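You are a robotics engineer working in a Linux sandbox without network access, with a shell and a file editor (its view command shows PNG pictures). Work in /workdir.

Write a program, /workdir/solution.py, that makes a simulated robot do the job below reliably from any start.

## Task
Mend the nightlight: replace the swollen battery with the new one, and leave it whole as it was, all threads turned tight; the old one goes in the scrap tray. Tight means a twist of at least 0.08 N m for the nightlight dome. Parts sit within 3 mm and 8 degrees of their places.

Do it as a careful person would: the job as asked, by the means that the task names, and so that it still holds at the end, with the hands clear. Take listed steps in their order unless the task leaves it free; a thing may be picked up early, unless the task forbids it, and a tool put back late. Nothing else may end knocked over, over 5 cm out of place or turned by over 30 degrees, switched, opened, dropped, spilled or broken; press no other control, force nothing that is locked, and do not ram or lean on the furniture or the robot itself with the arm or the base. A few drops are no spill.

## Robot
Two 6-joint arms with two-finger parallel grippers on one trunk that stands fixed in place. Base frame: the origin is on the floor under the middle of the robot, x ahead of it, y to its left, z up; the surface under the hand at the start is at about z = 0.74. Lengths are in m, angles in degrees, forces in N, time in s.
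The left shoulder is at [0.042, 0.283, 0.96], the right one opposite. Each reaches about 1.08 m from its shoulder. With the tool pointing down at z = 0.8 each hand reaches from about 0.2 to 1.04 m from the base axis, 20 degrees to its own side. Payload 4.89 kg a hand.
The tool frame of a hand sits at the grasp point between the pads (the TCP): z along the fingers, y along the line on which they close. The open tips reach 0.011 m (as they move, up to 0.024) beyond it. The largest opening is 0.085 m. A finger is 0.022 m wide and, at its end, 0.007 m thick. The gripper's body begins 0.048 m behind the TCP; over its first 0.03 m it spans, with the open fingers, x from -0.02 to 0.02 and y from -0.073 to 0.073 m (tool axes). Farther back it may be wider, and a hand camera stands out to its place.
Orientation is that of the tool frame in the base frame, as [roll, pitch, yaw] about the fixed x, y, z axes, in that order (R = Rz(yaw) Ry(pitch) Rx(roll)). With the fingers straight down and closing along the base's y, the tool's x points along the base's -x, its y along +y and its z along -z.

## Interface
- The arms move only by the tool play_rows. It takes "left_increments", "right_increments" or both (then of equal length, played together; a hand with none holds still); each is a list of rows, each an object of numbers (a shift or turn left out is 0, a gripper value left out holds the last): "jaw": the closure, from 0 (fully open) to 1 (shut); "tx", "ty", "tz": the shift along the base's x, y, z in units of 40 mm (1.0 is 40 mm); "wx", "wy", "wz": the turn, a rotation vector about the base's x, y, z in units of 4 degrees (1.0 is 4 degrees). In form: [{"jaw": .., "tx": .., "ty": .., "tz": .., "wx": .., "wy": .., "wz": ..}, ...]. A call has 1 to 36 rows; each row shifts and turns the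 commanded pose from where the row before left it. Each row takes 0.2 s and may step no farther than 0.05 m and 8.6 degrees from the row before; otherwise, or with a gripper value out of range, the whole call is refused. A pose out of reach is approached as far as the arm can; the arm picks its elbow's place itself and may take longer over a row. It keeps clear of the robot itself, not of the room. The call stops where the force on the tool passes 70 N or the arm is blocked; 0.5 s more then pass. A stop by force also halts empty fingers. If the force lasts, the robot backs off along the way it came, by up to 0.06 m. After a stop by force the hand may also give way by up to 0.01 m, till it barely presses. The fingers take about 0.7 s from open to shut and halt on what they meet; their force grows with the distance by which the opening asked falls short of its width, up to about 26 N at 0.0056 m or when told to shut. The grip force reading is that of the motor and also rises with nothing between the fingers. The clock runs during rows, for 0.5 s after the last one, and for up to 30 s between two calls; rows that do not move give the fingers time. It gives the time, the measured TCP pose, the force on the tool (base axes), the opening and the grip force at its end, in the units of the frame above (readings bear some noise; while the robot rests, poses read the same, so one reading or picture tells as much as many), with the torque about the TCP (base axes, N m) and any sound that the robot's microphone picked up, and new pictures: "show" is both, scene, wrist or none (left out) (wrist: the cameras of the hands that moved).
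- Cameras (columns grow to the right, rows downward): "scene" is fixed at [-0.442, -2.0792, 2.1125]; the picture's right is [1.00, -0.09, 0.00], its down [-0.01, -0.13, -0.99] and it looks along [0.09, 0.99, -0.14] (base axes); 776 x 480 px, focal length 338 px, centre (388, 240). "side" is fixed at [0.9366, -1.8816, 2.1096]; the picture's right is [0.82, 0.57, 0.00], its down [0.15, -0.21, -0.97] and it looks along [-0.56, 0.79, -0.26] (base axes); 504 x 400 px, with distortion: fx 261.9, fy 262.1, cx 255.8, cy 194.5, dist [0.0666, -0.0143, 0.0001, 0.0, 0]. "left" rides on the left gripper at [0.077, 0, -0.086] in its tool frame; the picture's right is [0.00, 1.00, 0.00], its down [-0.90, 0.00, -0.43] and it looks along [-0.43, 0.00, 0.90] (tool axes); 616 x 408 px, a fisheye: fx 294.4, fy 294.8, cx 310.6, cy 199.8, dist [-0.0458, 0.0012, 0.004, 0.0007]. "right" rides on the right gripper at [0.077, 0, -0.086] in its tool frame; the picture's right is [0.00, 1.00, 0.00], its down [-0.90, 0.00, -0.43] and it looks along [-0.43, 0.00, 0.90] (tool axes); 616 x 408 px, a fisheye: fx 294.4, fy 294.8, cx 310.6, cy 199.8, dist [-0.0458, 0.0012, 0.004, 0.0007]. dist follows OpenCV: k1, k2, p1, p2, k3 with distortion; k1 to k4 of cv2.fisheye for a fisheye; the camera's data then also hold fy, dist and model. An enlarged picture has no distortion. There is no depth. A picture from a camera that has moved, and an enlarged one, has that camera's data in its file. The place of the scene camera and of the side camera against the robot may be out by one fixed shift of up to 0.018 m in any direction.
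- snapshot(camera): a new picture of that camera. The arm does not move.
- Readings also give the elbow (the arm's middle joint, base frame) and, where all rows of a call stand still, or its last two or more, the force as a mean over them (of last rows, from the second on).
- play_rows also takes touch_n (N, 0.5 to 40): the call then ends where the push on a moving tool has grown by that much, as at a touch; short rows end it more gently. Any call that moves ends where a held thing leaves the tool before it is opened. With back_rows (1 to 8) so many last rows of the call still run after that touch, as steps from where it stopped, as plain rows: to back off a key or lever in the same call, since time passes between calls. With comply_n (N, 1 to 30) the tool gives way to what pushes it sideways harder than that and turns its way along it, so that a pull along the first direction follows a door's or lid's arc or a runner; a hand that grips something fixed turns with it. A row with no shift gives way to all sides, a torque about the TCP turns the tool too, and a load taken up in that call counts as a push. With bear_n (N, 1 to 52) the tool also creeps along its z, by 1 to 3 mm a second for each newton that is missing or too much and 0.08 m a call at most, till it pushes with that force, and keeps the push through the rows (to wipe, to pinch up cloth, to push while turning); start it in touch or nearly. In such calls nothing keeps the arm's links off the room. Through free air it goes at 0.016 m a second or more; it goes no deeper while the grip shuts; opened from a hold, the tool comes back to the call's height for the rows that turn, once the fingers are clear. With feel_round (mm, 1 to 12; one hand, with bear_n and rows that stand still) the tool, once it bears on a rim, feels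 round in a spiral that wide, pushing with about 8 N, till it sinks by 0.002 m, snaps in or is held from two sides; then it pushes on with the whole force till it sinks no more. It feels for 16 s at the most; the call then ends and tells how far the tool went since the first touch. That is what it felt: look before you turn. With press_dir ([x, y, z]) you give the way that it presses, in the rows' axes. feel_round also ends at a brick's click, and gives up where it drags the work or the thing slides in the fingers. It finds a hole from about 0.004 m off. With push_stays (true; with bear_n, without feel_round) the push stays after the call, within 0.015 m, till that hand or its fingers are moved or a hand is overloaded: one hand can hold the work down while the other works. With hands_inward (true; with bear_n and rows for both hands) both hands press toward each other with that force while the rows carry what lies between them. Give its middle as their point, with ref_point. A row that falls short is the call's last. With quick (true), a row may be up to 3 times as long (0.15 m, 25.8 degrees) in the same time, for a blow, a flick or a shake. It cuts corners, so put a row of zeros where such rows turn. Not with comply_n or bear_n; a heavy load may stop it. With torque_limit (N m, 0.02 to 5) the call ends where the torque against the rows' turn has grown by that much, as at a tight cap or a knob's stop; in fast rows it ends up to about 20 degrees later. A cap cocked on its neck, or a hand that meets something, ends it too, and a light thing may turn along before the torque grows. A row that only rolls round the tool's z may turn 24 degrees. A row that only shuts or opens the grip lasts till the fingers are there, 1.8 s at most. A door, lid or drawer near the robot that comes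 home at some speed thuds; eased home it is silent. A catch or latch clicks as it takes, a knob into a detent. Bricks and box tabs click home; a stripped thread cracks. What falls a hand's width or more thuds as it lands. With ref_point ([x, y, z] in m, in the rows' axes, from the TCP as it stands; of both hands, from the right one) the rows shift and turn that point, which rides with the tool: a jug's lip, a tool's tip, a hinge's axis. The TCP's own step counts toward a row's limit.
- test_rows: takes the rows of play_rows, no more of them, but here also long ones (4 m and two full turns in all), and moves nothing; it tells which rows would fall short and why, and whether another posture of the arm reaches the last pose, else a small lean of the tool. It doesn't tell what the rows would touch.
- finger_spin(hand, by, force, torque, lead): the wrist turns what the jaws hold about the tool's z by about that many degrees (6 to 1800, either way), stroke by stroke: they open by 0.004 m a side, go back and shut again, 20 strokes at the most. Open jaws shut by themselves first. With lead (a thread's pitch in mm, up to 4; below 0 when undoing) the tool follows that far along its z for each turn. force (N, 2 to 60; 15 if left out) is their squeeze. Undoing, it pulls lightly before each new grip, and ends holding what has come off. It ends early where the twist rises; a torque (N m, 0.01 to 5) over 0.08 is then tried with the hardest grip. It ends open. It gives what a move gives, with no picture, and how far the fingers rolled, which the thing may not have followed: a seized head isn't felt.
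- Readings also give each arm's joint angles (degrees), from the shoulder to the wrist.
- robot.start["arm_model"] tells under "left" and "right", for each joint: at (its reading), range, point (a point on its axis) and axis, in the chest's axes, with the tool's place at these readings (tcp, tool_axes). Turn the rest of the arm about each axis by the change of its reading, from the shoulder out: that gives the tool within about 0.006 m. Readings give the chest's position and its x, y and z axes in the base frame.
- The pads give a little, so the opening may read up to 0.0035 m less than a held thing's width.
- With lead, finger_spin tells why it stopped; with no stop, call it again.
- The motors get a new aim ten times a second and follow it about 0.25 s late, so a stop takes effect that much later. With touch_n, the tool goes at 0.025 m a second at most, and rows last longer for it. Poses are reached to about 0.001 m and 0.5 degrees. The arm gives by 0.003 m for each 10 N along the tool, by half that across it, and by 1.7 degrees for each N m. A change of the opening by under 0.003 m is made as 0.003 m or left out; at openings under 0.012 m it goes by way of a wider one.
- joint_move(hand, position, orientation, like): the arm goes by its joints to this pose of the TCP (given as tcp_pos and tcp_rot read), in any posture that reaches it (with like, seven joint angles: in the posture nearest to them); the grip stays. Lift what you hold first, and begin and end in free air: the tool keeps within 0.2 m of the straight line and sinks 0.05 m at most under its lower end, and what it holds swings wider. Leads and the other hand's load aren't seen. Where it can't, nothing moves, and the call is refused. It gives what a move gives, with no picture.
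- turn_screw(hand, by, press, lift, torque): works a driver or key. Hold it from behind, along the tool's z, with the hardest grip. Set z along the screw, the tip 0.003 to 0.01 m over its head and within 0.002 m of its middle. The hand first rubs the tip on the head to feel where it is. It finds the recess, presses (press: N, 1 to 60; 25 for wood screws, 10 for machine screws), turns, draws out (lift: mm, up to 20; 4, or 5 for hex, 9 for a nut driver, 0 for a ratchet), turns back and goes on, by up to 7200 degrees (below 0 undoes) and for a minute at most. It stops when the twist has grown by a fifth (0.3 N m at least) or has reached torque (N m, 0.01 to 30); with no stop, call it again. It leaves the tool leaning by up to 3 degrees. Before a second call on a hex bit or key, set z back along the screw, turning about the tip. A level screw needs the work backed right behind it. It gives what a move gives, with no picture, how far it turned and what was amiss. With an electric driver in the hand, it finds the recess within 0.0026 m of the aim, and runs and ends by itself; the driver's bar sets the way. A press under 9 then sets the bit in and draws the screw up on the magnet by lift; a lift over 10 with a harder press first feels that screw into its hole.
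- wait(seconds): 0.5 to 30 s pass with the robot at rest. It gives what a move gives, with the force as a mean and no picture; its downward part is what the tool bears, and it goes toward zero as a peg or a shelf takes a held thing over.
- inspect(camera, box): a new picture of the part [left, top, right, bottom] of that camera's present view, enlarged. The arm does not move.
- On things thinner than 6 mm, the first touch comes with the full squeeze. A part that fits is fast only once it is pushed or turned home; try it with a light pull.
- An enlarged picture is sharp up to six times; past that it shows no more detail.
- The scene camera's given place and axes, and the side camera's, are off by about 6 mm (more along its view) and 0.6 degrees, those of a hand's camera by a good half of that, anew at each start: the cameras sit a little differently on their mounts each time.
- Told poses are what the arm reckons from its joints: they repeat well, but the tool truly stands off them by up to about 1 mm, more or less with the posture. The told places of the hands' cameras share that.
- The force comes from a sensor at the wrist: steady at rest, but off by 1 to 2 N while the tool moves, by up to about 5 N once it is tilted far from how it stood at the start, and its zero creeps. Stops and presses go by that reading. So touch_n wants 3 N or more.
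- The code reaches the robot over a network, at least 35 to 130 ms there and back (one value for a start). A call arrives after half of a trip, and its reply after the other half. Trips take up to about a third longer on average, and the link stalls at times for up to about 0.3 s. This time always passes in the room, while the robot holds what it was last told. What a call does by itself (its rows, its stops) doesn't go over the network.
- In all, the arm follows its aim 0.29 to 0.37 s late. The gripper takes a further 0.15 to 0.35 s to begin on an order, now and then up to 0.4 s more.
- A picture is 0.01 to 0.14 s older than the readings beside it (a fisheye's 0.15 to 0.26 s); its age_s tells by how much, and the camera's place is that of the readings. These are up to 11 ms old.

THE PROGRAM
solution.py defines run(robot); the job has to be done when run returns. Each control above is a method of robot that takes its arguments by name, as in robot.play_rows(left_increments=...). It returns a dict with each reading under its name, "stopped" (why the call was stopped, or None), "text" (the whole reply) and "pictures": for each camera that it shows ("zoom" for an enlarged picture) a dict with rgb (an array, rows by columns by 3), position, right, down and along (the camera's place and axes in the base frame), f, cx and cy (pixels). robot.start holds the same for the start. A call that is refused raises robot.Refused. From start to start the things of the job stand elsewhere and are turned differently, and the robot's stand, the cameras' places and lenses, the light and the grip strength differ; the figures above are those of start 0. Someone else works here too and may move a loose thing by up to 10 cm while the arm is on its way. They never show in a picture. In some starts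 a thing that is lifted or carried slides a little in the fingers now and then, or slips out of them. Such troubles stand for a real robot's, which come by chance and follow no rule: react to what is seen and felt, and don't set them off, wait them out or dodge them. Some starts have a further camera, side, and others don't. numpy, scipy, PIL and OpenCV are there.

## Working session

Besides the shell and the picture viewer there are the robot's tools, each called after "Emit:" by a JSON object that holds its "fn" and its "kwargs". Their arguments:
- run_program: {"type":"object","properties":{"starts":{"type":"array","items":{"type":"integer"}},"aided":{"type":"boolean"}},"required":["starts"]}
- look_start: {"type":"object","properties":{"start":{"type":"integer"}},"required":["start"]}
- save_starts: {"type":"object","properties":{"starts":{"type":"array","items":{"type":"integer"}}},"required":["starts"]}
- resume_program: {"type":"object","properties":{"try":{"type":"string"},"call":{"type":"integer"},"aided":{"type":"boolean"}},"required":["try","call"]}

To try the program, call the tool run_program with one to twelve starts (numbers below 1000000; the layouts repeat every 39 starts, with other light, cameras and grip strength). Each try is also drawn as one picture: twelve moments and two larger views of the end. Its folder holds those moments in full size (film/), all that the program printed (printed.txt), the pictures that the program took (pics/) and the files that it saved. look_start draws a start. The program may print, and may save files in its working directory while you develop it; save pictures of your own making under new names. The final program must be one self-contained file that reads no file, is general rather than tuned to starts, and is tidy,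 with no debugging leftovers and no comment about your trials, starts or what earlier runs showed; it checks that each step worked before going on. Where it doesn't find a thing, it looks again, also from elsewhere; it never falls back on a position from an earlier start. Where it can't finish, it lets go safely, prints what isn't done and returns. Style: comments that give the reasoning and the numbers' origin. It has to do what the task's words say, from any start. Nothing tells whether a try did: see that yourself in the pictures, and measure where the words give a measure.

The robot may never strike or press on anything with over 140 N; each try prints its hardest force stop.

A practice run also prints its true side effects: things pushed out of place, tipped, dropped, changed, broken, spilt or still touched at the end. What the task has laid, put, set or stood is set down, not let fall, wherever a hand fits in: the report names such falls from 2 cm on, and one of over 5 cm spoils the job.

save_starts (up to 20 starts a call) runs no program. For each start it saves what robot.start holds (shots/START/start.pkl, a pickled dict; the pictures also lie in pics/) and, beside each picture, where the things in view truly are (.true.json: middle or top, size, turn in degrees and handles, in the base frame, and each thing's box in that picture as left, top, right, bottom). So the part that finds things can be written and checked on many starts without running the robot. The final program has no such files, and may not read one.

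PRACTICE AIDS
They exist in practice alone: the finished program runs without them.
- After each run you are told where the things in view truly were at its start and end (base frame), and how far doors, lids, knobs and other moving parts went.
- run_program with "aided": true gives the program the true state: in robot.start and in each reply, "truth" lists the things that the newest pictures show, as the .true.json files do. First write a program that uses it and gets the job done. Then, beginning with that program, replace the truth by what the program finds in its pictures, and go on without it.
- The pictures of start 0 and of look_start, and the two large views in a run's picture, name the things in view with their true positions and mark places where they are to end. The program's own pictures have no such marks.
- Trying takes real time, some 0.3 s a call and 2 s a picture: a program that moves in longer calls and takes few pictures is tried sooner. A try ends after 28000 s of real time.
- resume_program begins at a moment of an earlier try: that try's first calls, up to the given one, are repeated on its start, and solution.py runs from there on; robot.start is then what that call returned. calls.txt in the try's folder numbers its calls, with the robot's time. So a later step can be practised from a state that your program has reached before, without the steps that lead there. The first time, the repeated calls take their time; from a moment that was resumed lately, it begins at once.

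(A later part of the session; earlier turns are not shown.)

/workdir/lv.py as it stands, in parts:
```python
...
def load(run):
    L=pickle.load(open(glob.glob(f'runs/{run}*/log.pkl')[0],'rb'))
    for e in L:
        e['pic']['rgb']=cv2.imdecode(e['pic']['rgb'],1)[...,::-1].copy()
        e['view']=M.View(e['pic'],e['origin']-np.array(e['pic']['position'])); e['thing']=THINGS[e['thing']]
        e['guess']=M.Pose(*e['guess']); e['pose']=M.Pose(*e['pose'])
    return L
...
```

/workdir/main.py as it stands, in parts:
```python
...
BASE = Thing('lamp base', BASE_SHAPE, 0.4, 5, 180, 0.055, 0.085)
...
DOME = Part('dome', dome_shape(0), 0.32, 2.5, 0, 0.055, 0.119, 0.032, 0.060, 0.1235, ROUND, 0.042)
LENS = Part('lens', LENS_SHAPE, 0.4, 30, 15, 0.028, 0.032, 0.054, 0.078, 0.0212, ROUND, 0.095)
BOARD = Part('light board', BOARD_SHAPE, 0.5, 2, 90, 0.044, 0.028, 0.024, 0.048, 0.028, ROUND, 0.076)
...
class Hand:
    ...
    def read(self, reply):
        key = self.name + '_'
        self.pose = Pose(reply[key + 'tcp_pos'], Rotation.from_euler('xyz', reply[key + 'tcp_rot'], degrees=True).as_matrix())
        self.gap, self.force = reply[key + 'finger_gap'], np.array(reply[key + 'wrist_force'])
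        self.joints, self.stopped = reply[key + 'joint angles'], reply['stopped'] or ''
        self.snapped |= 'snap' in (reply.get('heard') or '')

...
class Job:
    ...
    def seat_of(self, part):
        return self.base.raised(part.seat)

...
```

```bash
cd /workdir && sed -n 700,1061p main.py; cat dev_tail.py; cat mk.sh; cat sm.py
```

```text
            hold = self.base.place(HOLD_AT)
            hand.go(hold - 0.04 * tool_axes(self.base.yaw, HOLD_TILT)[:, 2], self.base.yaw, HOLD_TILT)
            if hand.feel(hold, force=6) and hand.shut_on(BLOCK_WIDTH):
                self.holding = True
                return
            self.let_go_of_lamp()
        raise GiveUp('the left hand gets no hold on the lamp')

    def let_go_of_lamp(self):
        hand = self.left
        hand.set_gap(0.075)
        self.holding = False
        hand.go(hand.aim.at - 0.07 * hand.aim.axes[:, 2])
        hand.go_to_height(TABLE + 0.16, tilt=25)

    def move_lamp_to(self, pose):
        """Note the lamp's new pose; what is built on it goes along."""
        pose = Pose([*pose.at[:2], TABLE], yaw=pose.yaw)
        for name, place in self.places.items():
            if self.on_lamp(place):
                self.places[name] = pose @ self.base.inverse() @ place
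        self.base = pose

    def slide_lamp(self, pose):
        self.left.go(pose.place(HOLD_AT), pose.yaw, step=0.008)
        self.move_lamp_to(pose)
        self.check_hold()

    def check_hold(self):
        self.left.play([{}])
        if abs(self.left.gap - BLOCK_WIDTH) > 0.003:
            raise GiveUp('the lamp has left the left hand')

    # --- handling parts

    def grip_pose(self, hand, part, pose):
        """Place and yaw of the hand for gripping a part that stands at `pose`."""
        crowd = [] if self.on_lamp(pose) else [tall.at for tall, _ in self.tall_things(hand)]
        if self.holding and crowd:
            crowd += [self.base.place([-back, 0, 0]) for back in (0.1, 0.16, 0.22)]     # the left hand

        def merit(turn):
            # The camera and the two fingers' links want 0.1 from the middle of anything tall.
            rim = Pose(pose.at, yaw=pose.yaw + turn).place([(-0.077, 0, 0), (0, 0.04, 0), (0, -0.04, 0)])
            room = min([0.1] + [apart(rim, at).min() for at in crowd if apart(at, pose.at) > 0.04])
            return hand.wrist_yaw(pose.yaw + turn, pose.at)[1] < 165, round(room, 2)

        return pose.place([0, 0, part.grip]), hand.wrist_yaw(pose.yaw + max(part.turns, key=merit), pose.at)[0]

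    def find_part(self, hand, part):
        def viewpoint(pose):
            at, yaw = self.grip_pose(hand, part, pose)
            return at + HOVER * UP, yaw

        hand.set_gap(part.opening)
        self.places[part.name] = self.find(hand, part, self.places[part.name], viewpoint)
        return self.places[part.name]

    def reach_round(self, hand, part, pose):
        """Lower the open fingers to either side of a part.  Tells whether they got there."""
        at, yaw = self.grip_pose(hand, part, pose)
        hand.go(at + HOVER * UP, yaw, settle=True)
        return hand.feel(at) or hand.pose.at[2] < at[2] + 0.003

    def grip(self, hand, part):
        """Find a part and shut the fingers on it.  Gives the pose that it was found in."""
        for _ in range(5):
            pose = self.find_part(hand, part)
            # Someone may have moved it since the picture: then the fingers touch it early, or it stands
            # askew between them, or they shut on nothing.
            if self.reach_round(hand, part, pose):
                now = self.sight(hand, part, pose, span=24) or pose
                if apart(now.at, pose.at) < 0.005 and hand.shut_on(part.width):
                    return pose
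            hand.set_gap(part.opening)
            hand.go_to_height(pose.at[2] + part.grip + HOVER)
        raise GiveUp(f'the fingers get no grip on the {part.name}')

    def take(self, hand, part):
        """Grip a part and draw it free, unless it is held already."""
        if hand.part:
            return
        pose = self.grip(hand, part)
        if part is DOME and self.on_lamp(pose):
            self.unscrew(hand, pose)
            return
        hand.take(part, pose.yaw, hand.pose.at[2] - pose.at[2])
        # The catches let go at 4 N (board) and 8 N (battery); nothing is pulled much harder.
        if not hand.feel_to_height(hand.aim.at[2] + 0.016, force=20, step=0.003):
            raise GiveUp(f'the {part.name} does not come free')

    def unscrew(self, hand, pose):
        """Undo the gripped dome until a light pull lifts it."""
        yaw, loose = hand.yaw, self.seat_of(DOME).at[2] + PITCH + DOME.grip
        free = pose.at[2] > self.seat_of(DOME).at[2] + 0.75 * PITCH
        for _ in range(4):
            if not free and 'still held' not in hand.spin(-720):
                hand.set_gap(DOME.opening)
                hand.feel_to_height(loose)
                if not hand.shut_on(DOME.width):
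                    break
            hand.take(DOME, hand.yaw, DOME.grip)
            if hand.feel_to_height(loose + 0.025, force=8, step=0.003):
                hand.go(yaw=yaw)
                return
            hand.part, free = None, False
        raise GiveUp('the dome does not come off')

    def set_down(self, hand, target):
        part = hand.part
        self.carry(hand, target)
        z = self.hand_pose(hand, target)[0][2]
        # The part may have slid down in the fingers, so all the way is felt for, the last of it slowly.
        if hand.feel_to_height(z + 0.01) and hand.feel_to_height(z - 0.006, force=3, step=0.002):
            raise GiveUp(f'there is nothing under the {part.name}')
        if hand.pose.at[2] > z + 0.012:
            raise GiveUp(f'the place for the {part.name} is not clear')
        hand.release(part.opening)
        self.places[part.name] = target
        hand.go_to_height(z + HOVER)

    def lower_into_lamp(self, hand, target):
        """Set the held part into its seat, measuring first how it now lies in the fingers.  Tells whether
        it got there."""
        part = hand.part
        for _ in range(2):
            self.carry(hand, target)
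            seen = self.sight(hand, part, hand.pose @ hand.held, reach=0.012, span=24)
            if seen:
                hand.held = hand.pose.inverse() @ seen
            at, yaw, tilt = self.hand_pose(hand, target)
            hand.go([*at[:2], hand.aim.at[2]], yaw, tilt, step=0.01, settle=True)
            # A part that is in rests up to 2 mm high, on its catch.  One that misses rests 6 mm high or
            # more, on the pins, the spindle, the neck or the cradle's rim.  Mere rubbing is pushed through.
            if hand.feel_to_height(at[2] + 0.013):
                for force in (3, 7):
                    if hand.pose.at[2] > at[2] + 0.004:
                        hand.feel_to_height(at[2] - 0.005, force=force, step=0.002)
            if 0.004 < hand.pose.at[2] - at[2] < 0.015:
                hand.bear(8, feel_round=4)
            if hand.pose.at[2] < at[2] + 0.005:
                return True
        return False

    def snap_in(self, hand, target):
        """Push the held part home.  If no click is heard, the fingers may have slid: press it from above."""
        part = hand.part
        hand.bear(SNAP_FORCE)
        hand.release(part.opening)
        if not hand.snapped:
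            gap, height = PRESS[part.name]
            hand.go_to_height(target.at[2] + height + 0.012)
            hand.set_gap(gap)
            hand.feel_to_height(target.at[2] + height - 0.004, step=0.002)
            hand.bear(SNAP_FORCE + 7)

    def measure_lamp(self, hand, part):
        """The lamp's pose, from what `part` sits on.  It is taken with the camera that also measures the
        part, so that the camera's errors cancel."""
        thing, guess = (BASE, self.base) if part.seat <= BOARD.seat else (BOARD, self.seat_of(BOARD))

        def viewpoint(pose):
            at, yaw = self.grip_pose(hand, part, Pose([*pose.at[:2], TABLE + part.seat], yaw=pose.yaw))
            return at + HOVER * UP, yaw

        hand.set_gap(FULL_GAP)
        self.move_lamp_to(self.find(hand, thing, guess, viewpoint))

    def is_seated(self, hand, part, above=0.0):
        """Let go of a part that has just been fitted, and look at it."""
        hand.release(part.opening)
        self.places[part.name] = self.seat_of(part).raised(above)
        hand.go_to_height(self.places[part.name].at[2] + part.grip + HOVER)
        # The lamp gives a little while a part is felt in, so it is measured anew.  Board and dome hide it,
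        # but they can only lie as low as their seats where they are centred on it.
        hides_lamp = part.radius > 0.04
        if not hides_lamp:
            self.measure_lamp(hand, part)
        pose, seat = self.find_part(hand, part), self.seat_of(part).raised(above)
        yaw_off = abs(wrap(pose.yaw - seat.yaw)) if part.span > 15 else 0
        # The task allows 3 mm and 8 degrees; a part that rides on something is 4 mm high or more.
        return (apart(pose.at, seat.at) < (0.012 if hides_lamp else 0.0025) and pose.at[2] < seat.at[2] + 0.0025
                and max(pose.lean, yaw_off) < 6)

    def with_retries(self, hand, part, attempt):
        """Repeat `attempt` until it tells of success, picking the part up anew wherever it has fallen."""
        for _ in range(5):
            try:
                if attempt():
                    return
            except Dropped:
                under = (hand.pose @ hand.held)
                over_lamp = apart(under.at, self.base.at) < 0.02
                self.places[part.name] = Pose([*under.at[:2], self.seat_of(part).at[2] + 0.003 if over_lamp else TABLE],
                                              yaw=under.yaw)
        raise GiveUp(f'the {part.name} would not stay in the fingers or in its place')

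    # --- the steps

    def survey(self):
        """Find the things from high above, and plan where the work is done."""
        hands, views, found = (self.left, self.right), [], {}
        for hand in hands:
            hand.calibrate()
        for x, y in ((0.68, 0.22), (0.62, 0.34), (0.72, 0.15)):
            for hand in hands:
                hand.go([x, hand.side * y, 1.14], 0, 6, settle=True)
                views.append(hand.look())
            # Three overlapping circles cover what the hands reach of the table.  A thing is looked for in
            # the likeliest first, and the nearer camera has the say.
            for thing, ys, z in ((LAMP, (0, 0.3, -0.3), TABLE), (NEW, (0.3, 0, -0.3), TABLE + TRAY_FLOOR),
                                 (TRAY, (-0.3, 0, 0.3), TABLE)):
                sightings = (locate(view, thing, Pose([0.78, y, z]), 0.27, thing.span) for y in ys
                             for view in (views[-2:] if y >= 0 else views[:-3:-1]))
                found[thing.name] = found.get(thing.name) or next(
                    (Pose([*pose.at[:2], z], yaw=pose.yaw) for pose, fit in sightings
                     if fit >= max(thing.fit, 0.55) and abs(pose.at[2] - z) < 0.012), None)
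            if all(found.values()):
                break
        else:
            raise GiveUp('not to be seen: ' + ', '.join(name for name, pose in found.items() if not pose))
        self.base, self.tray = found[LAMP.name], found[TRAY.name]
        self.places = {part.name: self.seat_of(part) for part in (DOME, LENS, BOARD, OLD)}
        self.places[NEW.name] = found[NEW.name]
        floor = Floor(views, self.base)
        self.work = floor.work_place(self.base)
        self.spots = floor.parking(self.work, self.tray)

    def fetch_lamp(self):
        self.stand_by(self.right)
        self.hold_lamp(LAMP)
        self.home = self.base
        self.slide_lamp(self.work)

    def park(self, part):
        def attempt():
            self.take(self.right, part)
            self.set_down(self.right, self.spots[part.name])
            return True

        self.with_retries(self.right, part, attempt)
        self.check_hold()

    def scrap_old_battery(self):
        hand = self.right

        def viewpoint(tray):    # 5 cm past the tray's middle, so that the battery doesn't hide it
            return tray.at + Pose([0, 0, 0.07], yaw=hand.yaw).place([0.05, 0, 0]), hand.yaw

        def attempt():
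            self.take(hand, OLD)
            yaw = (hand.pose @ hand.held).yaw
            self.carry(hand, Pose(viewpoint(self.tray)[0], yaw=yaw))
            self.tray = self.find(hand, TRAY, self.tray, viewpoint)
            self.set_down(hand, Pose([*self.tray.at[:2], TABLE + TRAY_FLOOR], yaw=yaw))
            pose = self.find_part(hand, OLD)
            self.tray = self.sight(hand, TRAY, self.tray) or self.find(hand, TRAY, self.tray, viewpoint)
            return apart(pose.at, self.tray.at) < 0.02      # so it lies within the rim all round

        self.with_retries(hand, OLD, attempt)
        self.stand_by(hand)

    def fit_new_battery(self):
        hand = self.left
        self.let_go_of_lamp()

        def viewpoint(base):    # 5 cm past the lamp, so that the battery doesn't hide it
            at, yaw, _ = self.hand_pose(hand, base.raised(BASE.top + 0.02))
            return at + 0.05 * about_z(yaw)[:, 0], yaw

        def attempt():
            self.take(hand, NEW)
            self.carry(hand, self.seat_of(NEW))
            self.move_lamp_to(self.find(hand, BASE, self.base, viewpoint))
            hand.snapped = False
            if not self.lower_into_lamp(hand, self.seat_of(NEW)):
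                return False
            self.snap_in(hand, self.seat_of(NEW))
            return self.is_seated(hand, NEW)

        self.with_retries(hand, NEW, attempt)
        self.hold_lamp(BASE)
        self.slide_lamp(self.work)

    def put_back(self, part):
        """Fit the board, the lens or the dome with the right hand."""
        hand = self.right
        above = PITCH * (part is DOME)

        def attempt():
            if hand.part or self.on_lamp(self.places[part.name]):   # it did not go in: clear the view first
                self.park(part)
            self.measure_lamp(hand, part)
            self.take(hand, part)
            hand.snapped = False
            if not self.lower_into_lamp(hand, self.seat_of(part).raised(above)):
                return False
            if part is BOARD:
                self.snap_in(hand, self.seat_of(part))
            return self.is_seated(hand, part, above) and (part is not DOME or self.tighten(hand))

        self.with_retries(hand, part, attempt)
        self.check_hold()

    def tighten(self, hand):
        """Turn the loose dome home, gripping it anew so that the wrist turns about its axis."""
        self.check_hold()
        if not self.reach_round(hand, DOME, self.places[DOME.name]):
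            return False
        # A dome that is cocked also stops the wrist, but then it stands high.
        tight = 'rose to the torque' in hand.spin(720, torque=TIGHT)
        return self.is_seated(hand, DOME) and tight

    def return_lamp(self):
        self.stand_by(self.right)
        self.slide_lamp(self.home)
        self.let_go_of_lamp()
        pose = self.find(self.left, LAMP, self.home, lambda p: (p.place([-0.12, 0, 0.16]), p.yaw, 25))
        self.stand_by(self.left)
        if apart(pose.at, self.home.at) > 0.03:
            raise GiveUp('the lamp does not stand where it stood')

    def let_go_safely(self):
        """Set down what is held, over its own spot if that can be reached, and lift both hands clear."""
        for hand in (self.right, self.left):
            try:
                if hand is self.left and self.holding:
                    self.let_go_of_lamp()
                elif hand.part:
                    self.set_down(hand, self.spots.get(hand.part.name, self.places[hand.part.name]))
            except (GiveUp, Dropped, hand.robot.Refused):
                pass
            try:
                if hand.part:
                    hand.feel_to_height(TABLE + hand.part.grip)
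                hand.release(min(hand.gap + 0.02, FULL_GAP))
                hand.go_to_height(max(hand.aim.at[2], TABLE + LAMP.top + 0.05))
            except (GiveUp, Dropped, hand.robot.Refused):
                hand.release(FULL_GAP)


def run(robot):
    job = Job(robot)
    steps = [('find the things', job.survey),
             ('take hold of the lamp', job.fetch_lamp),
             ('take off the dome', lambda: job.park(DOME)),
             ('take off the lens', lambda: job.park(LENS)),
             ('take off the light board', lambda: job.park(BOARD)),
             ('lay the swollen battery in the scrap tray', job.scrap_old_battery),
             ('put in the new battery', job.fit_new_battery),
             ('put back the light board', lambda: job.put_back(BOARD)),
             ('put back the lens', lambda: job.put_back(LENS)),
             ('screw the dome on tight', lambda: job.put_back(DOME)),
             ('slide the lamp back', job.return_lamp)]
    for done, (_, step) in enumerate(steps):
        try:
            step()
        except (GiveUp, Dropped, robot.Refused) as trouble:
            job.let_go_safely()
            print(f'Stopped: {trouble}. Not done: ' + '; '.join(name for name, _ in steps[done:]) + '.')
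            return
    print('The nightlight is mended.')


# ===== development logging =====
import pickle as _pk, time as _tm, traceback as _tb, sys as _sy
_LOG, _TXT, _N, _TRUTH = [], [], [0], {}
def _say(*a): _TXT.append(' '.join(str(x) for x in a))
def _r(a, k=1000, d=1): return np.round(np.asarray(a, float) * k, d).tolist()
class _Spy:
    def __init__(s, robot): s._r = robot; s.start = robot.start; s.Refused = robot.Refused; s.t = 0
    def __getattr__(s, name):
        f = getattr(s._r, name)
        def call(**k):
            _N[0] += 1
            fr = _sy._getframe(1); st = []
            while fr and fr.f_code.co_name != 'run': st.append(fr.f_code.co_name); fr = fr.f_back
            st = '.'.join(x for x in st[::-1] if x not in ('play', 'move', '<lambda>', 'attempt', 'with_retries', '_run', 'go_to_height', 'feel_to_height'))
            o = f(**k); s.t = o.get('t', s.t)
            _TRUTH.update({t['name']: t for t in o.get('truth', [])})
            if name in ('snapshot', 'inspect'): return o
            h = k.get('hand') or ('left' if 'left_increments' in k else 'right')
            opt = {a: b for a, b in k.items() if 'increments' not in a and a != 'hand'}
            ex = [l[:150] for l in o['text'].split('\n') if l and not l.startswith(('t:', 'left_', 'right_', 'chest', 'head ')) and 'joints allow' not in l]
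            ex = [('TOUCH' if 'changed by as much' in l else l) for l in ex]
            _say(f"{_N[0]} t{o['t']:.0f} {h[0]} {st} {opt or ''} {_r(o[h + '_tcp_pos'])} g{o[h + '_finger_gap'] * 1000:.1f} F{_r(o[h + '_wrist_force'], 1, 0)}", *ex)
            return o
        return call
_locate, _run, _calibrate = locate, run, Hand.calibrate
def locate(view, thing, guess, reach, span):
    pose, fit = _locate(view, thing, guess, reach, span)
    _say(f"   SEE #{len(_LOG)} {thing.name} fit {fit:.2f}{' LOW' if fit < thing.fit else ''} at {_r(pose.at)} yaw {pose.yaw:.1f} lean {pose.lean:.1f} d {_r(pose.at - guess.at) if reach < 0.1 else ''}")
    _LOG.append(dict(thing=thing.name, pic={**view.camera, 'rgb': cv2.imencode('.jpg', view.camera['rgb'][..., ::-1], [1, 95])[1]}, origin=view.origin,
                     guess=(guess.at, guess.axes), pose=(pose.at, pose.axes), fit=fit, reach=reach, span=span, call=_N[0], truth=dict(_TRUTH)))
    return pose, fit
def _cal(s): _calibrate(s); _say('   MOUNT', s.name, _r(s.mount_error))
Hand.calibrate = _cal
def run(robot):
    spy = _Spy(robot)
    try: _run(spy)
    except Exception: print(_tb.format_exc()[-900:])
    finally:
        print('calls', _N[0], 't', spy.t)
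        open('log.txt', 'w').write('\n'.join(_TXT) + '\n'); _pk.dump(_LOG, open('log.pkl', 'wb'))
#!/bin/bash
cd /workdir
if [ "$1" = clean ]; then cp main.py solution.py; else cat main.py dev_tail.py > solution.py; fi
python3 -c "import solution" && python3 -m pyflakes main.py 2>/dev/null; wc -l solution.py
import sys,glob,re
# prints only what is unusual in the runs' logs
for d in sorted(glob.glob(f'runs/{sys.argv[1]}*')):
    try: L=open(d+'/log.txt').read().split('\n')
    except FileNotFoundError: print(d,'no log'); continue
    out=[]; n=0; prev=''
    for l in L:
        odd=False
        if 'SEE' in l:
            m=re.search(r'lean ([\d.]+) d (\[.*\])?',l); dd=eval(m.group(2)) if m.group(2) else [0,0,0]
            odd='LOW' in l or (m.group(2) and (float(m.group(1))>0 or max(map(abs,dd))>6 or abs(dd[2])>2))
        elif 'MOUNT' not in l and l:
            F=eval(re.search(r'F(\[.*?\])',l).group(1))
            odd=('search' in l or 'feel_round' in l or 'let_go_safely' in l or 'out of reach' in l or 'thud' in l or 'crack' in l
                 or ('stopped' in l and 'come off its thread' not in l and 'rose to the torque' not in l)
                 or ('TOUCH' in l and "'touch_n': 3" not in l) or (max(map(abs,F))>7 and 'bear' not in l) or 'snap_in.feel' in l)
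        if odd: out.append(l.replace('find_part.find.travel','fft').replace('.0,',',').replace('.0]',']')[:int(sys.argv[2]) if len(sys.argv)>2 else 190])
    T='\n'.join(L)
    print('==',d,'calls',L[-2].split()[0],'snaps',T.count('snap')-T.count('snap_in'),'grips',len(re.findall(r'grip.shut_on',T)),'spins',T.count(".spin "))
    for l in out[:int(sys.argv[3]) if len(sys.argv)>3 else 14]: print('  ',l)
```

```bash
cd /workdir && python3 - <<'E'
s=open('main.py').read()
old="thing, guess = (BASE, self.base) if part.seat <= BOARD.seat else (BOARD, self.seat_of(BOARD))"
new="thing, guess = (BOARD, self.seat_of(BOARD)) if part is LENS or part is DOME else (BASE, self.base)"
assert old in s
open('main.py','w').write(s.replace(old,new))
E
./mk.sh; python3 sm.py 020 170 8
```

```text
1103 solution.py
== runs/020_start10 calls 230 snaps 2 grips 7 spins 1
      SEE #12 scrap tray fit 0.65 at [792.4, -356.7, 742.2] yaw 25.4 lean 0.0 d [1.6, 4.2, 2.2]
      SEE #33 lamp base fit 0.32 LOW at [709.3, 40.9, 740.7] yaw -9.9 lean 0.0 d [-0.1, -0.1, 0.7]
   212 t362 r put_back.measure_lamp.find.search.travel.go  [679, 40.6, 999.8] g85.3 F[0, 0, 1]
      SEE #35 lamp base fit 0.33 LOW at [710.1, 42.9, 740.4] yaw -10.6 lean 0.0 d [1.2, 3.1, 0.4]
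   217 t377 r put_back.measure_lamp.find.search.travel.go  [660, -57.8, 1000.1] g85.3 F[0, -0, 1]
      SEE #36 lamp base fit 0.32 LOW at [712.1, 40, 740] yaw 155.1 lean 0.0 d 
   219 t384 r put_back.measure_lamp.find.search.travel.go  [559.5, -8.9, 1079.9] g85.3 F[0, -1, -0]
      SEE #38 lamp base fit 0.34 LOW at [710.2, 42.6, 740.5] yaw 169.4 lean 0.0 d [0.6, 4.4, 0.5]
== runs/020_start11 calls 230 snaps 2 grips 7 spins 1
      SEE #15 new battery fit 0.90 at [763.7, 383, 744.1] yaw 10.7 lean 0.0 d [-7.1, -6.4, 0.1]
   130 t249 l fit_new_battery.lower_into_lamp.feel {'touch_n': 7} [753.7, 41.4, 822.3] g33.9 F[-1, 0, 2] TOUCH
   202 t348 r put_back.lower_into_lamp.feel {'touch_n': 7} [754.5, 40, 856.6] g53.9 F[0, 0, 1] TOUCH
      SEE #33 lamp base fit 0.31 LOW at [753.8, 39.5, 740.4] yaw -8.6 lean 0.0 d [0, -0.1, 0.4]
   215 t362 r put_back.measure_lamp.find.search.travel.go  [717.7, 35.6, 1000] g84.7 F[0, 0, -0]
      SEE #34 lamp base fit 0.21 LOW at [656.4, 56.4, 740.1] yaw -9.4 lean 0.0 d 
   217 t368 r put_back.measure_lamp.find.search.travel.go  [704.2, -59.7, 1000.1] g84.7 F[0, 0, 0]
      SEE #35 lamp base fit 0.37 LOW at [753.3, 38.8, 740] yaw -159.5 lean 0.0 d 
== runs/020_start13 calls 228 snaps 2 grips 7 spins 1
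      SEE #33 lamp base fit 0.30 LOW at [710.4, 39.8, 740] yaw 171.7 lean 0.0 d [0.7, -0.1, 0]
   210 t367 r put_back.measure_lamp.find.search.travel.go  [679.8, 40, 999.8] g85.2 F[0, 0, -0]
      SEE #35 lamp base fit 0.27 LOW at [710.2, 39.9, 740] yaw -87.1 lean 0.0 d [0.2, 0.3, 0.1]
   215 t376 r put_back.measure_lamp.find.search.travel.go  [659.4, -60.8, 999.8] g85.2 F[-0, 0, 0]
      SEE #36 lamp base fit 0.32 LOW at [709, 40.7, 740] yaw 155.9 lean 0.0 d 
   217 t383 r put_back.measure_lamp.find.search.travel.go  [558.7, -10.4, 1079.5] g84.8 F[0, 0, 0]
      SEE #38 lamp base fit 0.32 LOW at [706.9, 38.6, 740] yaw 168.3 lean 0.0 d [-3.7, -0.9, -0]
   222 t395 r let_go_safely.release.set_gap  [709.2, 39.5, 954.9] g84.8 F[-0, 0, -0]
== runs/020_start2 calls 228 snaps 2 grips 7 spins 1
      SEE #13 scrap tray fit 0.76 at [914.7, -366.6, 742.1] yaw 4.9 lean 0.0 d [0.7, 0.2, 2.1]
      SEE #34 lamp base fit 0.31 LOW at [792.8, -14.9, 740.4] yaw -10.6 lean 0.0 d [-0.3, -0.1, 0.4]
   210 t365 r put_back.measure_lamp.find.search.travel.go  [753.5, -20.5, 999.8] g84.8 F[0, 0, 0]
      SEE #36 lamp base fit 0.32 LOW at [792.8, -14.9, 740.2] yaw 170.1 lean 0.0 d [0.9, 1.4, 0.3]
   215 t374 r put_back.measure_lamp.find.search.travel.go  [743.1, -115.8, 999] g84.8 F[0, 0, 1]
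      SEE #37 lamp base fit 0.35 LOW at [793.7, -16.6, 739.9] yaw 170.1 lean 0.0 d 
   217 t381 r put_back.measure_lamp.find.search.travel.go  [642.9, -65.2, 1080.1] g84.8 F[0, 0, -0]
      SEE #38 lamp base fit 0.31 LOW at [791.3, -15.7, 740] yaw 109.3 lean 0.0 d 
== runs/020_start4 calls 225 snaps 2 grips 7 spins 1
      SEE #4 dome fit 0.81 at [709.3, 38.2, 781.5] yaw -10.0 lean 0.5 d [-0.7, -1.8, -0.5]
      SEE #33 lamp base fit 0.32 LOW at [709.5, 38.7, 740.1] yaw 170.9 lean 0.0 d [0.1, -0.6, 0.1]
   210 t359 r put_back.measure_lamp.find.search.travel.go  [679.1, 39.1, 999.7] g84.8 F[-0, -0, -0]
      SEE #34 lamp base fit 0.21 LOW at [610.8, 55.4, 740] yaw 168.1 lean 0.0 d 
   212 t365 r put_back.measure_lamp.find.search.travel.go  [659.1, -60.1, 1000.2] g84.8 F[-0, -0, -0]
      SEE #35 lamp base fit 0.30 LOW at [711.8, 38.1, 739.9] yaw 155.7 lean 0.0 d 
   214 t372 r put_back.measure_lamp.find.search.travel.go  [559.5, -10.9, 1079.7] g84.8 F[0, -0, -0]
      SEE #36 lamp base fit 0.33 LOW at [708.8, 36.4, 739.9] yaw 62.7 lean 0.0 d 
== runs/020_start5 calls 229 snaps 2 grips 7 spins 1
   129 t234 l fit_new_battery.lower_into_lamp.feel {'touch_n': 7} [708.2, 39.2, 822.2] g34.0 F[-0, 0, 1] TOUCH
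      SEE #33 lamp base fit 0.31 LOW at [709.5, 40.1, 740.4] yaw -9.4 lean 0.0 d [0.2, 0, 0.4]
   211 t341 r put_back.measure_lamp.find.search.travel.go  [679.7, 39.7, 1000] g84.8 F[-0, 0, -0]
      SEE #35 lamp base fit 0.33 LOW at [707.9, 39.5, 740.1] yaw 170.3 lean 0.0 d [-1.2, -0.2, 0.2]
   216 t356 r put_back.measure_lamp.find.search.travel.go  [659.6, -59.4, 999.5] g84.8 F[-0, 0, 0]
      SEE #36 lamp base fit 0.31 LOW at [709.7, 40.2, 739.9] yaw 155.8 lean 0.0 d 
   218 t362 r put_back.measure_lamp.find.search.travel.go  [560.1, -9.6, 1079.9] g84.8 F[0, -0, 0]
      SEE #37 lamp base fit 0.36 LOW at [709.5, 39.2, 740] yaw -116.4 lean 0.0 d 
== runs/020_start6 calls 228 snaps 2 grips 7 spins 1
      SEE #33 lamp base fit 0.30 LOW at [708.6, 40.9, 740.1] yaw -9.8 lean 0.0 d [0.1, -0.4, 0.1]
   210 t337 r put_back.measure_lamp.find.search.travel.go  [678.8, 41.5, 999.9] g85.3 F[-0, -1, -0]
      SEE #35 lamp base fit 0.34 LOW at [707.3, 42.7, 739.8] yaw -10.9 lean 0.0 d [-0.9, 2.4, -0.1]
   215 t352 r put_back.measure_lamp.find.search.travel.go  [659.1, -57.8, 999.7] g85.3 F[-0, -0, 0]
      SEE #36 lamp base fit 0.29 LOW at [708.6, 41.2, 739.9] yaw 156.6 lean 0.0 d 
   217 t358 r put_back.measure_lamp.find.search.travel.go  [559.3, -8.5, 1079.7] g85.3 F[0, -0, 0]
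      SEE #38 lamp base fit 0.34 LOW at [707.3, 42.8, 739.8] yaw -8.8 lean 0.0 d [-0.7, 2.9, -0.1]
   222 t370 r let_go_safely.release.set_gap  [709.3, 39, 954.9] g85.3 F[-0, -0, 0]
== runs/020_start9 calls 227 snaps 2 grips 7 spins 1
   129 t260 l fit_new_battery.lower_into_lamp.feel {'touch_n': 7} [709.1, 42.5, 821.7] g33.9 F[1, -1, 2] TOUCH
   170 t324 r put_back.lower_into_lamp.feel {'touch_n': 7} [709.7, 41.4, 845.6] g24.1 F[0, 0, 0] TOUCH
      SEE #33 lamp base fit 0.29 LOW at [710.5, 41.5, 739.9] yaw 170.1 lean 0.0 d [0.1, 0.3, -0.1]
   212 t380 r put_back.measure_lamp.find.search.travel.go  [680.2, 41.1, 1000] g85.1 F[0, 0, -1]
      SEE #34 lamp base fit 0.19 LOW at [616.2, 65.3, 740.1] yaw -151.7 lean 0.0 d 
   214 t387 r put_back.measure_lamp.find.search.travel.go  [660.4, -58.4, 1000] g85.1 F[0, 0, -0]
      SEE #35 lamp base fit 0.22 LOW at [643, 21.2, 740] yaw 34.1 lean 0.0 d 
   216 t393 r put_back.measure_lamp.find.search.travel.go  [560.6, -9.2, 1080.2] g84.8 F[0, 0, -1]
```

Emit:
{"fn": "run_program", "kwargs": {"starts": [14,16,20,23,24,25,26,28], "aided": true}}

```text
start 14: the program ran to its end; ended at 440 s after 253 calls; force stops 0; side effects: none; picture: runs/021_start14/film.png
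truly, at the start (base frame, m): nightlight base middle [0.751, 0.11, 0.782], turned -102.0 degrees; prism lens middle [0.762, 0.108, 0.851], turned -102.0 degrees; new battery middle [0.736, 0.35, 0.753], turned -98.0 degrees; light board middle [0.762, 0.108, 0.83], turned -102.0 degrees; nightlight dome middle [0.762, 0.108, 0.842], turned -102.0 degrees; lamp scrap top [0.792, -0.29, 0.744], turned -100.0 degrees; spares tray middle [0.736, 0.35, 0.746], turned -98.0 degrees; scrap tray middle [0.792, -0.29, 0.746], turned -100.0 degrees
truly, at the end (base frame, m): nightlight base middle [0.752, 0.111, 0.782], turned -102.0 degrees; prism lens middle [0.763, 0.109, 0.851], turned -102.0 degrees; new battery middle [0.763, 0.108, 0.802], turned -102.0 degrees; light board middle [0.763, 0.108, 0.83], turned -102.0 degrees; nightlight dome middle [0.763, 0.108, 0.842], turned 75.0 degrees; swollen battery middle [0.792, -0.29, 0.753], turned -100.0 degrees; lamp scrap top [0.792, -0.29, 0.744], turned -100.0 degrees; spares tray middle [0.736, 0.35, 0.746], turned -98.0 degrees; scrap tray middle [0.792, -0.29, 0.746], turned -100.0 degrees
truly, parts that move: mailer front wall turns from 90 (shut) to 0 (open) degrees: 0 at the start, 0 to 0 on the way, 0 at the end
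The nightlight is mended.
calls 253 t 440.1

start 16: the program ran to its end; ended at 501 s after 256 calls; force stops 0; side effects: none; picture: runs/021_start16/film.png
truly, at the start (base frame, m): nightlight base middle [0.846, -0.087, 0.782], turned -85.0 degrees; prism lens middle [0.857, -0.086, 0.851], turned -85.0 degrees; new battery middle [0.728, 0.261, 0.753], turned -102.0 degrees; light board middle [0.857, -0.086, 0.83], turned -85.0 degrees; nightlight dome middle [0.857, -0.086, 0.842], turned -85.0 degrees; lamp scrap top [0.787, -0.33, 0.744], turned -102.0 degrees; spares tray middle [0.728, 0.261, 0.746], turned -102.0 degrees; scrap tray middle [0.787, -0.33, 0.746], turned -102.0 degrees
truly, at the end (base frame, m): nightlight base middle [0.847, -0.086, 0.782], turned -84.0 degrees; prism lens middle [0.858, -0.085, 0.851], turned -84.0 degrees; new battery middle [0.858, -0.085, 0.802], turned -84.0 degrees; light board middle [0.858, -0.085, 0.83], turned -84.0 degrees; nightlight dome middle [0.858, -0.085, 0.842], turned -85.0 degrees; swollen battery middle [0.786, -0.33, 0.753], turned -100.0 degrees; lamp scrap top [0.787, -0.33, 0.744], turned -102.0 degrees; scrap tray middle [0.787, -0.33, 0.746], turned -102.0 degrees; spares tray middle [0.728, 0.261, 0.746], turned -102.0 degrees
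The nightlight is mended.
calls 256 t 501.3

start 20: the program ran to its end; ended at 474 s after 252 calls; force stops 0; side effects: none; picture: runs/021_start20/film.png
truly, at the start (base frame, m): nightlight base middle [0.795, 0.081, 0.782], turned -112.0 degrees; new battery middle [0.732, 0.281, 0.753], turned -93.0 degrees; light board middle [0.805, 0.077, 0.83], turned -112.0 degrees; nightlight dome middle [0.805, 0.077, 0.842], turned -112.0 degrees; lamp scrap top [0.803, -0.324, 0.744], turned -98.0 degrees; spares tray middle [0.732, 0.281, 0.746], turned -93.0 degrees
truly, at the end (base frame, m): nightlight base middle [0.794, 0.083, 0.782], turned -112.0 degrees; prism lens middle [0.804, 0.079, 0.851], turned -113.0 degrees; new battery middle [0.804, 0.079, 0.802], turned -112.0 degrees; light board middle [0.804, 0.079, 0.83], turned -112.0 degrees; nightlight dome middle [0.804, 0.079, 0.842], turned -111.0 degrees; swollen battery middle [0.803, -0.325, 0.753], turned -100.0 degrees; lamp scrap top [0.803, -0.324, 0.744], turned -98.0 degrees; spares tray middle [0.732, 0.281, 0.746], turned -93.0 degrees; scrap tray middle [0.803, -0.324, 0.746], turned -98.0 degrees
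truly, parts that move: mailer front wall turns from 90 (shut) to 0 (open) degrees: 0 at the start, 0 to 0 on the way, 0 at the end; mailer left outer wall turns from 90 (shut) to 0 (open) degrees: -0 at the start, -0 to -0 on the way, -0 at the end; mailer left inner wall turns from 90 (shut) to 0 (open) degrees: 0 at the start, 0 to 0 on the way, 0 at the end; mailer right front ear turns from 90 (shut) to 0 (open) degrees: -0 at the start, -0 to -0 on the way, -0 at the end; mailer right outer wall turns from 90 (shut) to 0 (open) degrees: -0 at the start, -0 to -0 on the way, -0 at the end; mailer right inner wall turns from 90 (shut) to 0 (open) degrees: 0 at the start, 0 to 0 on the way, 0 at the end
The nightlight is mended.
calls 252 t 473.7

start 23: the program ran to its end; ended at 466 s after 253 calls; force stops 0; side effects: none; picture: runs/021_start23/film.png
truly, at the start (base frame, m): nightlight base middle [0.819, 0.082, 0.782], turned -113.0 degrees; prism lens middle [0.829, 0.077, 0.851], turned -113.0 degrees; new battery middle [0.806, 0.273, 0.753], turned -91.0 degrees; light board middle [0.829, 0.077, 0.83], turned -113.0 degrees; nightlight dome middle [0.829, 0.077, 0.842], turned -113.0 degrees; lamp scrap top [0.793, -0.325, 0.744], turned -78.0 degrees; spares tray middle [0.806, 0.273, 0.746], turned -91.0 degrees
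truly, at the end (base frame, m): nightlight base middle [0.818, 0.082, 0.782], turned -113.0 degrees; prism lens middle [0.828, 0.078, 0.851], turned -113.0 degrees; new battery middle [0.828, 0.078, 0.802], turned -113.0 degrees; light board middle [0.828, 0.078, 0.83], turned -113.0 degrees; nightlight dome middle [0.828, 0.078, 0.842], turned 67.0 degrees; swollen battery middle [0.794, -0.325, 0.753], turned -100.0 degrees; lamp scrap top [0.793, -0.325, 0.744], turned -78.0 degrees; scrap tray middle [0.793, -0.325, 0.746], turned -78.0 degrees; spares tray middle [0.806, 0.273, 0.746], turned -91.0 degrees
truly, parts that move: mailer front wall turns from 90 (shut) to 0 (open) degrees: 0 at the start, 0 to 0 on the way, 0 at the end; mailer right front ear turns from 90 (shut) to 0 (open) degrees: -0 at the start, -0 to -0 on the way, -0 at the end
The nightlight is mended.
calls 253 t 466.2

start 24: the program ran to its end; ended at 466 s after 252 calls; force stops 0; side effects: none; picture: runs/021_start24/film.png
truly, at the start (base frame, m): nightlight base middle [0.714, -0.046, 0.782], turned -93.0 degrees; prism lens middle [0.725, -0.046, 0.851], turned -93.0 degrees; new battery middle [0.796, 0.274, 0.753], turned -93.0 degrees; light board middle [0.725, -0.046, 0.83], turned -93.0 degrees; nightlight dome middle [0.725, -0.046, 0.842], turned -93.0 degrees; lamp scrap top [0.798, -0.34, 0.744], turned -89.0 degrees; spares tray middle [0.796, 0.274, 0.746], turned -93.0 degrees; scrap tray middle [0.798, -0.34, 0.746], turned -89.0 degrees; nightlight leaflet middle [1.024, 0.168, 0.873], turned -94.0 degrees
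truly, at the end (base frame, m): nightlight base middle [0.713, -0.046, 0.782], turned -93.0 degrees; prism lens middle [0.724, -0.047, 0.851], turned -92.0 degrees; new battery middle [0.724, -0.047, 0.802], turned -93.0 degrees; light board middle [0.724, -0.047, 0.83], turned -92.0 degrees; nightlight dome middle [0.724, -0.047, 0.842], turned -92.0 degrees; swollen battery middle [0.799, -0.341, 0.753], turned -100.0 degrees; lamp scrap top [0.798, -0.34, 0.744], turned -89.0 degrees; scrap tray middle [0.798, -0.34, 0.746], turned -89.0 degrees; spares tray middle [0.796, 0.274, 0.746], turned -93.0 degrees
truly, parts that move: mailer front wall turns from 90 (shut) to 0 (open) degrees: 0 at the start, 0 to 0 on the way, 0 at the end
The nightlight is mended.
calls 252 t 466.2

start 25: the program ran to its end; ended at 504 s after 251 calls; force stops 0; side effects: none; picture: runs/021_start25/film.png
truly, at the start (base frame, m): nightlight base middle [0.807, 0.158, 0.782], turned -50.0 degrees; prism lens middle [0.815, 0.165, 0.851], turned -50.0 degrees; new battery middle [0.752, 0.401, 0.753], turned -91.0 degrees; light board middle [0.815, 0.165, 0.83], turned -50.0 degrees; nightlight dome middle [0.815, 0.165, 0.842], turned -50.0 degrees; lamp scrap top [0.793, -0.229, 0.744], turned -71.0 degrees; spares tray middle [0.752, 0.401, 0.746], turned -91.0 degrees; scrap tray middle [0.793, -0.229, 0.746], turned -71.0 degrees
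truly, at the end (base frame, m): nightlight base middle [0.806, 0.159, 0.782], turned -50.0 degrees; prism lens middle [0.814, 0.166, 0.851], turned -49.0 degrees; new battery middle [0.814, 0.166, 0.802], turned -50.0 degrees; light board middle [0.814, 0.166, 0.83], turned -50.0 degrees; nightlight dome middle [0.814, 0.166, 0.842], turned -46.0 degrees; swollen battery middle [0.793, -0.229, 0.753], turned -100.0 degrees; lamp scrap top [0.793, -0.229, 0.744], turned -71.0 degrees; spares tray middle [0.752, 0.401, 0.746], turned -91.0 degrees; scrap tray middle [0.793, -0.229, 0.746], turned -71.0 degrees
truly, parts that move: mailer front wall turns from 90 (shut) to 0 (open) degrees: 0 at the start, 0 to 0 on the way, 0 at the end
The nightlight is mended.
calls 251 t 504.3

start 26: the program ran to its end; ended at 486 s after 251 calls; force stops 0; side effects: none; picture: runs/021_start26/film.png
truly, at the start (base frame, m): nightlight base middle [0.843, 0.128, 0.782], turned -102.0 degrees; prism lens middle [0.854, 0.125, 0.851], turned -102.0 degrees; new battery middle [0.816, 0.295, 0.753], turned -105.0 degrees; light board middle [0.854, 0.125, 0.83], turned -102.0 degrees; nightlight dome middle [0.854, 0.125, 0.842], turned -102.0 degrees; lamp scrap top [0.79, -0.359, 0.744], turned -89.0 degrees; spares tray middle [0.816, 0.295, 0.746], turned -105.0 degrees
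truly, at the end (base frame, m): nightlight base middle [0.842, 0.127, 0.782], turned -102.0 degrees; prism lens middle [0.853, 0.125, 0.851], turned -102.0 degrees; new battery middle [0.853, 0.125, 0.802], turned -102.0 degrees; light board middle [0.853, 0.125, 0.83], turned -102.0 degrees; nightlight dome middle [0.853, 0.125, 0.842], turned -101.0 degrees; swollen battery middle [0.79, -0.359, 0.753], turned -100.0 degrees; lamp scrap top [0.79, -0.359, 0.744], turned -89.0 degrees; scrap tray middle [0.79, -0.359, 0.746], turned -89.0 degrees; spares tray middle [0.816, 0.295, 0.746], turned -105.0 degrees
The nightlight is mended.
calls 251 t 486.4

start 28: the program ran to its end; ended at 484 s after 254 calls; force stops 0; side effects: none; picture: runs/021_start28/film.png
truly, at the start (base frame, m): nightlight base middle [0.828, -0.079, 0.782], turned -90.0 degrees; prism lens middle [0.839, -0.079, 0.851], turned -90.0 degrees; new battery middle [0.777, 0.295, 0.753], turned -59.0 degrees; light board middle [0.839, -0.079, 0.83], turned -90.0 degrees; nightlight dome middle [0.839, -0.079, 0.842], turned -90.0 degrees; lamp scrap top [0.797, -0.332, 0.744], turned -116.0 degrees; scrap tray middle [0.797, -0.332, 0.746], turned -116.0 degrees
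truly, at the end (base frame, m): nightlight base middle [0.829, -0.078, 0.782], turned -89.0 degrees; prism lens middle [0.84, -0.077, 0.851], turned -89.0 degrees; new battery middle [0.84, -0.078, 0.802], turned -89.0 degrees; light board middle [0.84, -0.078, 0.83], turned -89.0 degrees; nightlight dome middle [0.84, -0.078, 0.842], turned -86.0 degrees; swollen battery middle [0.797, -0.332, 0.753], turned -100.0 degrees; lamp scrap top [0.797, -0.332, 0.744], turned -116.0 degrees; scrap tray middle [0.797, -0.332, 0.746], turned -116.0 degrees; spares tray middle [0.777, 0.295, 0.746], turned -59.0 degrees
The nightlight is mended.
calls 254 t 483.8
```

```bash
cd /workdir && python3 sm.py 021 170 8; python3 - <<'E'
import pickle,glob
for d in sorted(glob.glob('runs/021*')+glob.glob('runs/019*')):
    L=pickle.load(open(d+'/log.pkl','rb'))
    out=[]
    for e in L:
        if e['thing'] in('dome','nightlight') and 'nightlight dome' in e['truth']:
            t=e['truth']['nightlight dome']; b=e['truth'].get('nightlight base')
            k=[k for k in t if 'turn' in k][0]
            out.append((round(t[k]-b[k]) if b else None, round(t['middle'][2]*1000)))
    print(d,out)
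E
grep -h "spin" runs/021_start14/log.txt runs/021_start16/log.txt runs/021_start23/log.txt | cut -c1-520
```

```text
== runs/021_start14 calls 253 snaps 2 grips 8 spins 2
   129 t228 l fit_new_battery.lower_into_lamp.feel {'touch_n': 7} [708.1, 42.7, 821.2] g34.0 F[0, 0, 1] TOUCH
   199 t324 r put_back.lower_into_lamp.feel {'touch_n': 7} [710.8, 40.3, 856.7] g54.0 F[-1, -0, 0] TOUCH
== runs/021_start16 calls 256 snaps 2 grips 8 spins 2
   130 t261 l fit_new_battery.lower_into_lamp.feel {'touch_n': 7} [707.4, 39.8, 827] g33.9 F[0, -2, -1] TOUCH
   131 t278 l fit_new_battery.lower_into_lamp.bear {'bear_n': 8, 'feel_round': 4} [708, 40.5, 821.5] g33.9 F[-4, -1, 7] the left tool went since the first touch: [0.0006, 0.
== runs/021_start20 calls 252 snaps 2 grips 8 spins 2
   129 t255 l fit_new_battery.lower_into_lamp.feel {'touch_n': 7} [708.6, 39.9, 822] g33.9 F[-0, 0, 2] TOUCH
== runs/021_start23 calls 253 snaps 2 grips 8 spins 2
      SEE #4 dome fit 0.80 at [702.8, 39.4, 781.6] yaw -10.0 lean 0.7 d [-2.2, -0.6, -0.4]
   169 t301 r put_back.lower_into_lamp.feel {'touch_n': 7} [703.1, 40.4, 844.5] g24.1 F[2, 1, 1] TOUCH
   199 t341 r put_back.lower_into_lamp.feel {'touch_n': 7} [703.7, 40.4, 856.4] g54.0 F[0, 1, 0] TOUCH
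      SEE #34 dome fit 0.71 at [649.4, -440.6, 739.7] yaw -10.0 lean 0.7 d [-0.6, -0.6, -0.3]
      SEE #37 dome fit 0.80 at [703, 39.4, 785.5] yaw -9.7 lean 0.6 d [-0, -0.1, -0.5]
      SEE #38 dome fit 0.80 at [702.8, 39.7, 781.6] yaw -9.7 lean 0.6 d [-0.2, 0.2, -0.4]
== runs/021_start24 calls 252 snaps 2 grips 8 spins 2
   129 t252 l fit_new_battery.lower_into_lamp.feel {'touch_n': 7} [708.2, 40.1, 822.2] g33.9 F[0, 0, 1] TOUCH
== runs/021_start25 calls 251 snaps 2 grips 8 spins 2
== runs/021_start26 calls 251 snaps 2 grips 8 spins 2
      SEE #15 new battery fit 0.89 at [815.6, 295.7, 743.8] yaw -15.2 lean 0.0 d [-6.5, -0.7, -0.2]
== runs/021_start28 calls 254 snaps 2 grips 8 spins 2
   130 t262 l fit_new_battery.lower_into_lamp.feel {'touch_n': 7} [706.6, 40.8, 821.6] g34.1 F[0, -0, 1] TOUCH
30 t75 r park.take.unscrew.spin {'by': -720, 'force': 25, 'lead': -4.0} [708.8, 40.3, 913.2] g32.0 F[-0.0, 0.0, -1.0] fingers rolled: -370.0 strokes: 3 stopped: it has come off its thread and is still held
237 t416 r put_back.tighten.spin {'by': 720, 'force': 25, 'lead': 4.0, 'torque': 0.2} [709.4, 40.4, 905.5] g47.6 F[0.0, 0.0, -0.0] fingers rolled: 345.0 strokes: 5 stopped: the twist at the wrist rose to the torque asked for
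30 t102 r park.take.unscrew.spin {'by': -720, 'force': 25, 'lead': -4.0} [707.5, 39.9, 915.3] g32.0 F[1.0, 0.0, -1.0] fingers rolled: -551.0 strokes: 5 stopped: it has come off its thread and is still held
239 t470 r put_back.tighten.spin {'by': 720, 'force': 25, 'lead': 4.0, 'torque': 0.2} [709.5, 40.6, 904.8] g47.7 F[0.0, 1.0, -0.0] fingers rolled: 360.0 strokes: 5 stopped: the twist at the wrist rose to the torque asked for
30 t79 r park.take.unscrew.spin {'by': -720, 'force': 25, 'lead': -4.0} [702.9, 40.2, 913.7] g32.0 F[-0.0, 0.0, -1.0] fingers rolled: -370.0 strokes: 3 stopped: it has come off its thread and is still held
237 t438 r put_back.tighten.spin {'by': 720, 'force': 25, 'lead': 4.0, 'torque': 0.2} [703.0, 40.5, 905.8] g48.0 F[-0.0, -0.0, -0.0] fingers rolled: 357.0 strokes: 5 stopped: the twist at the wrist rose to the torque asked forTraceback (most recent call last):
  File "<stdin>", line 8, in <module>
IndexError: list index out of range
```

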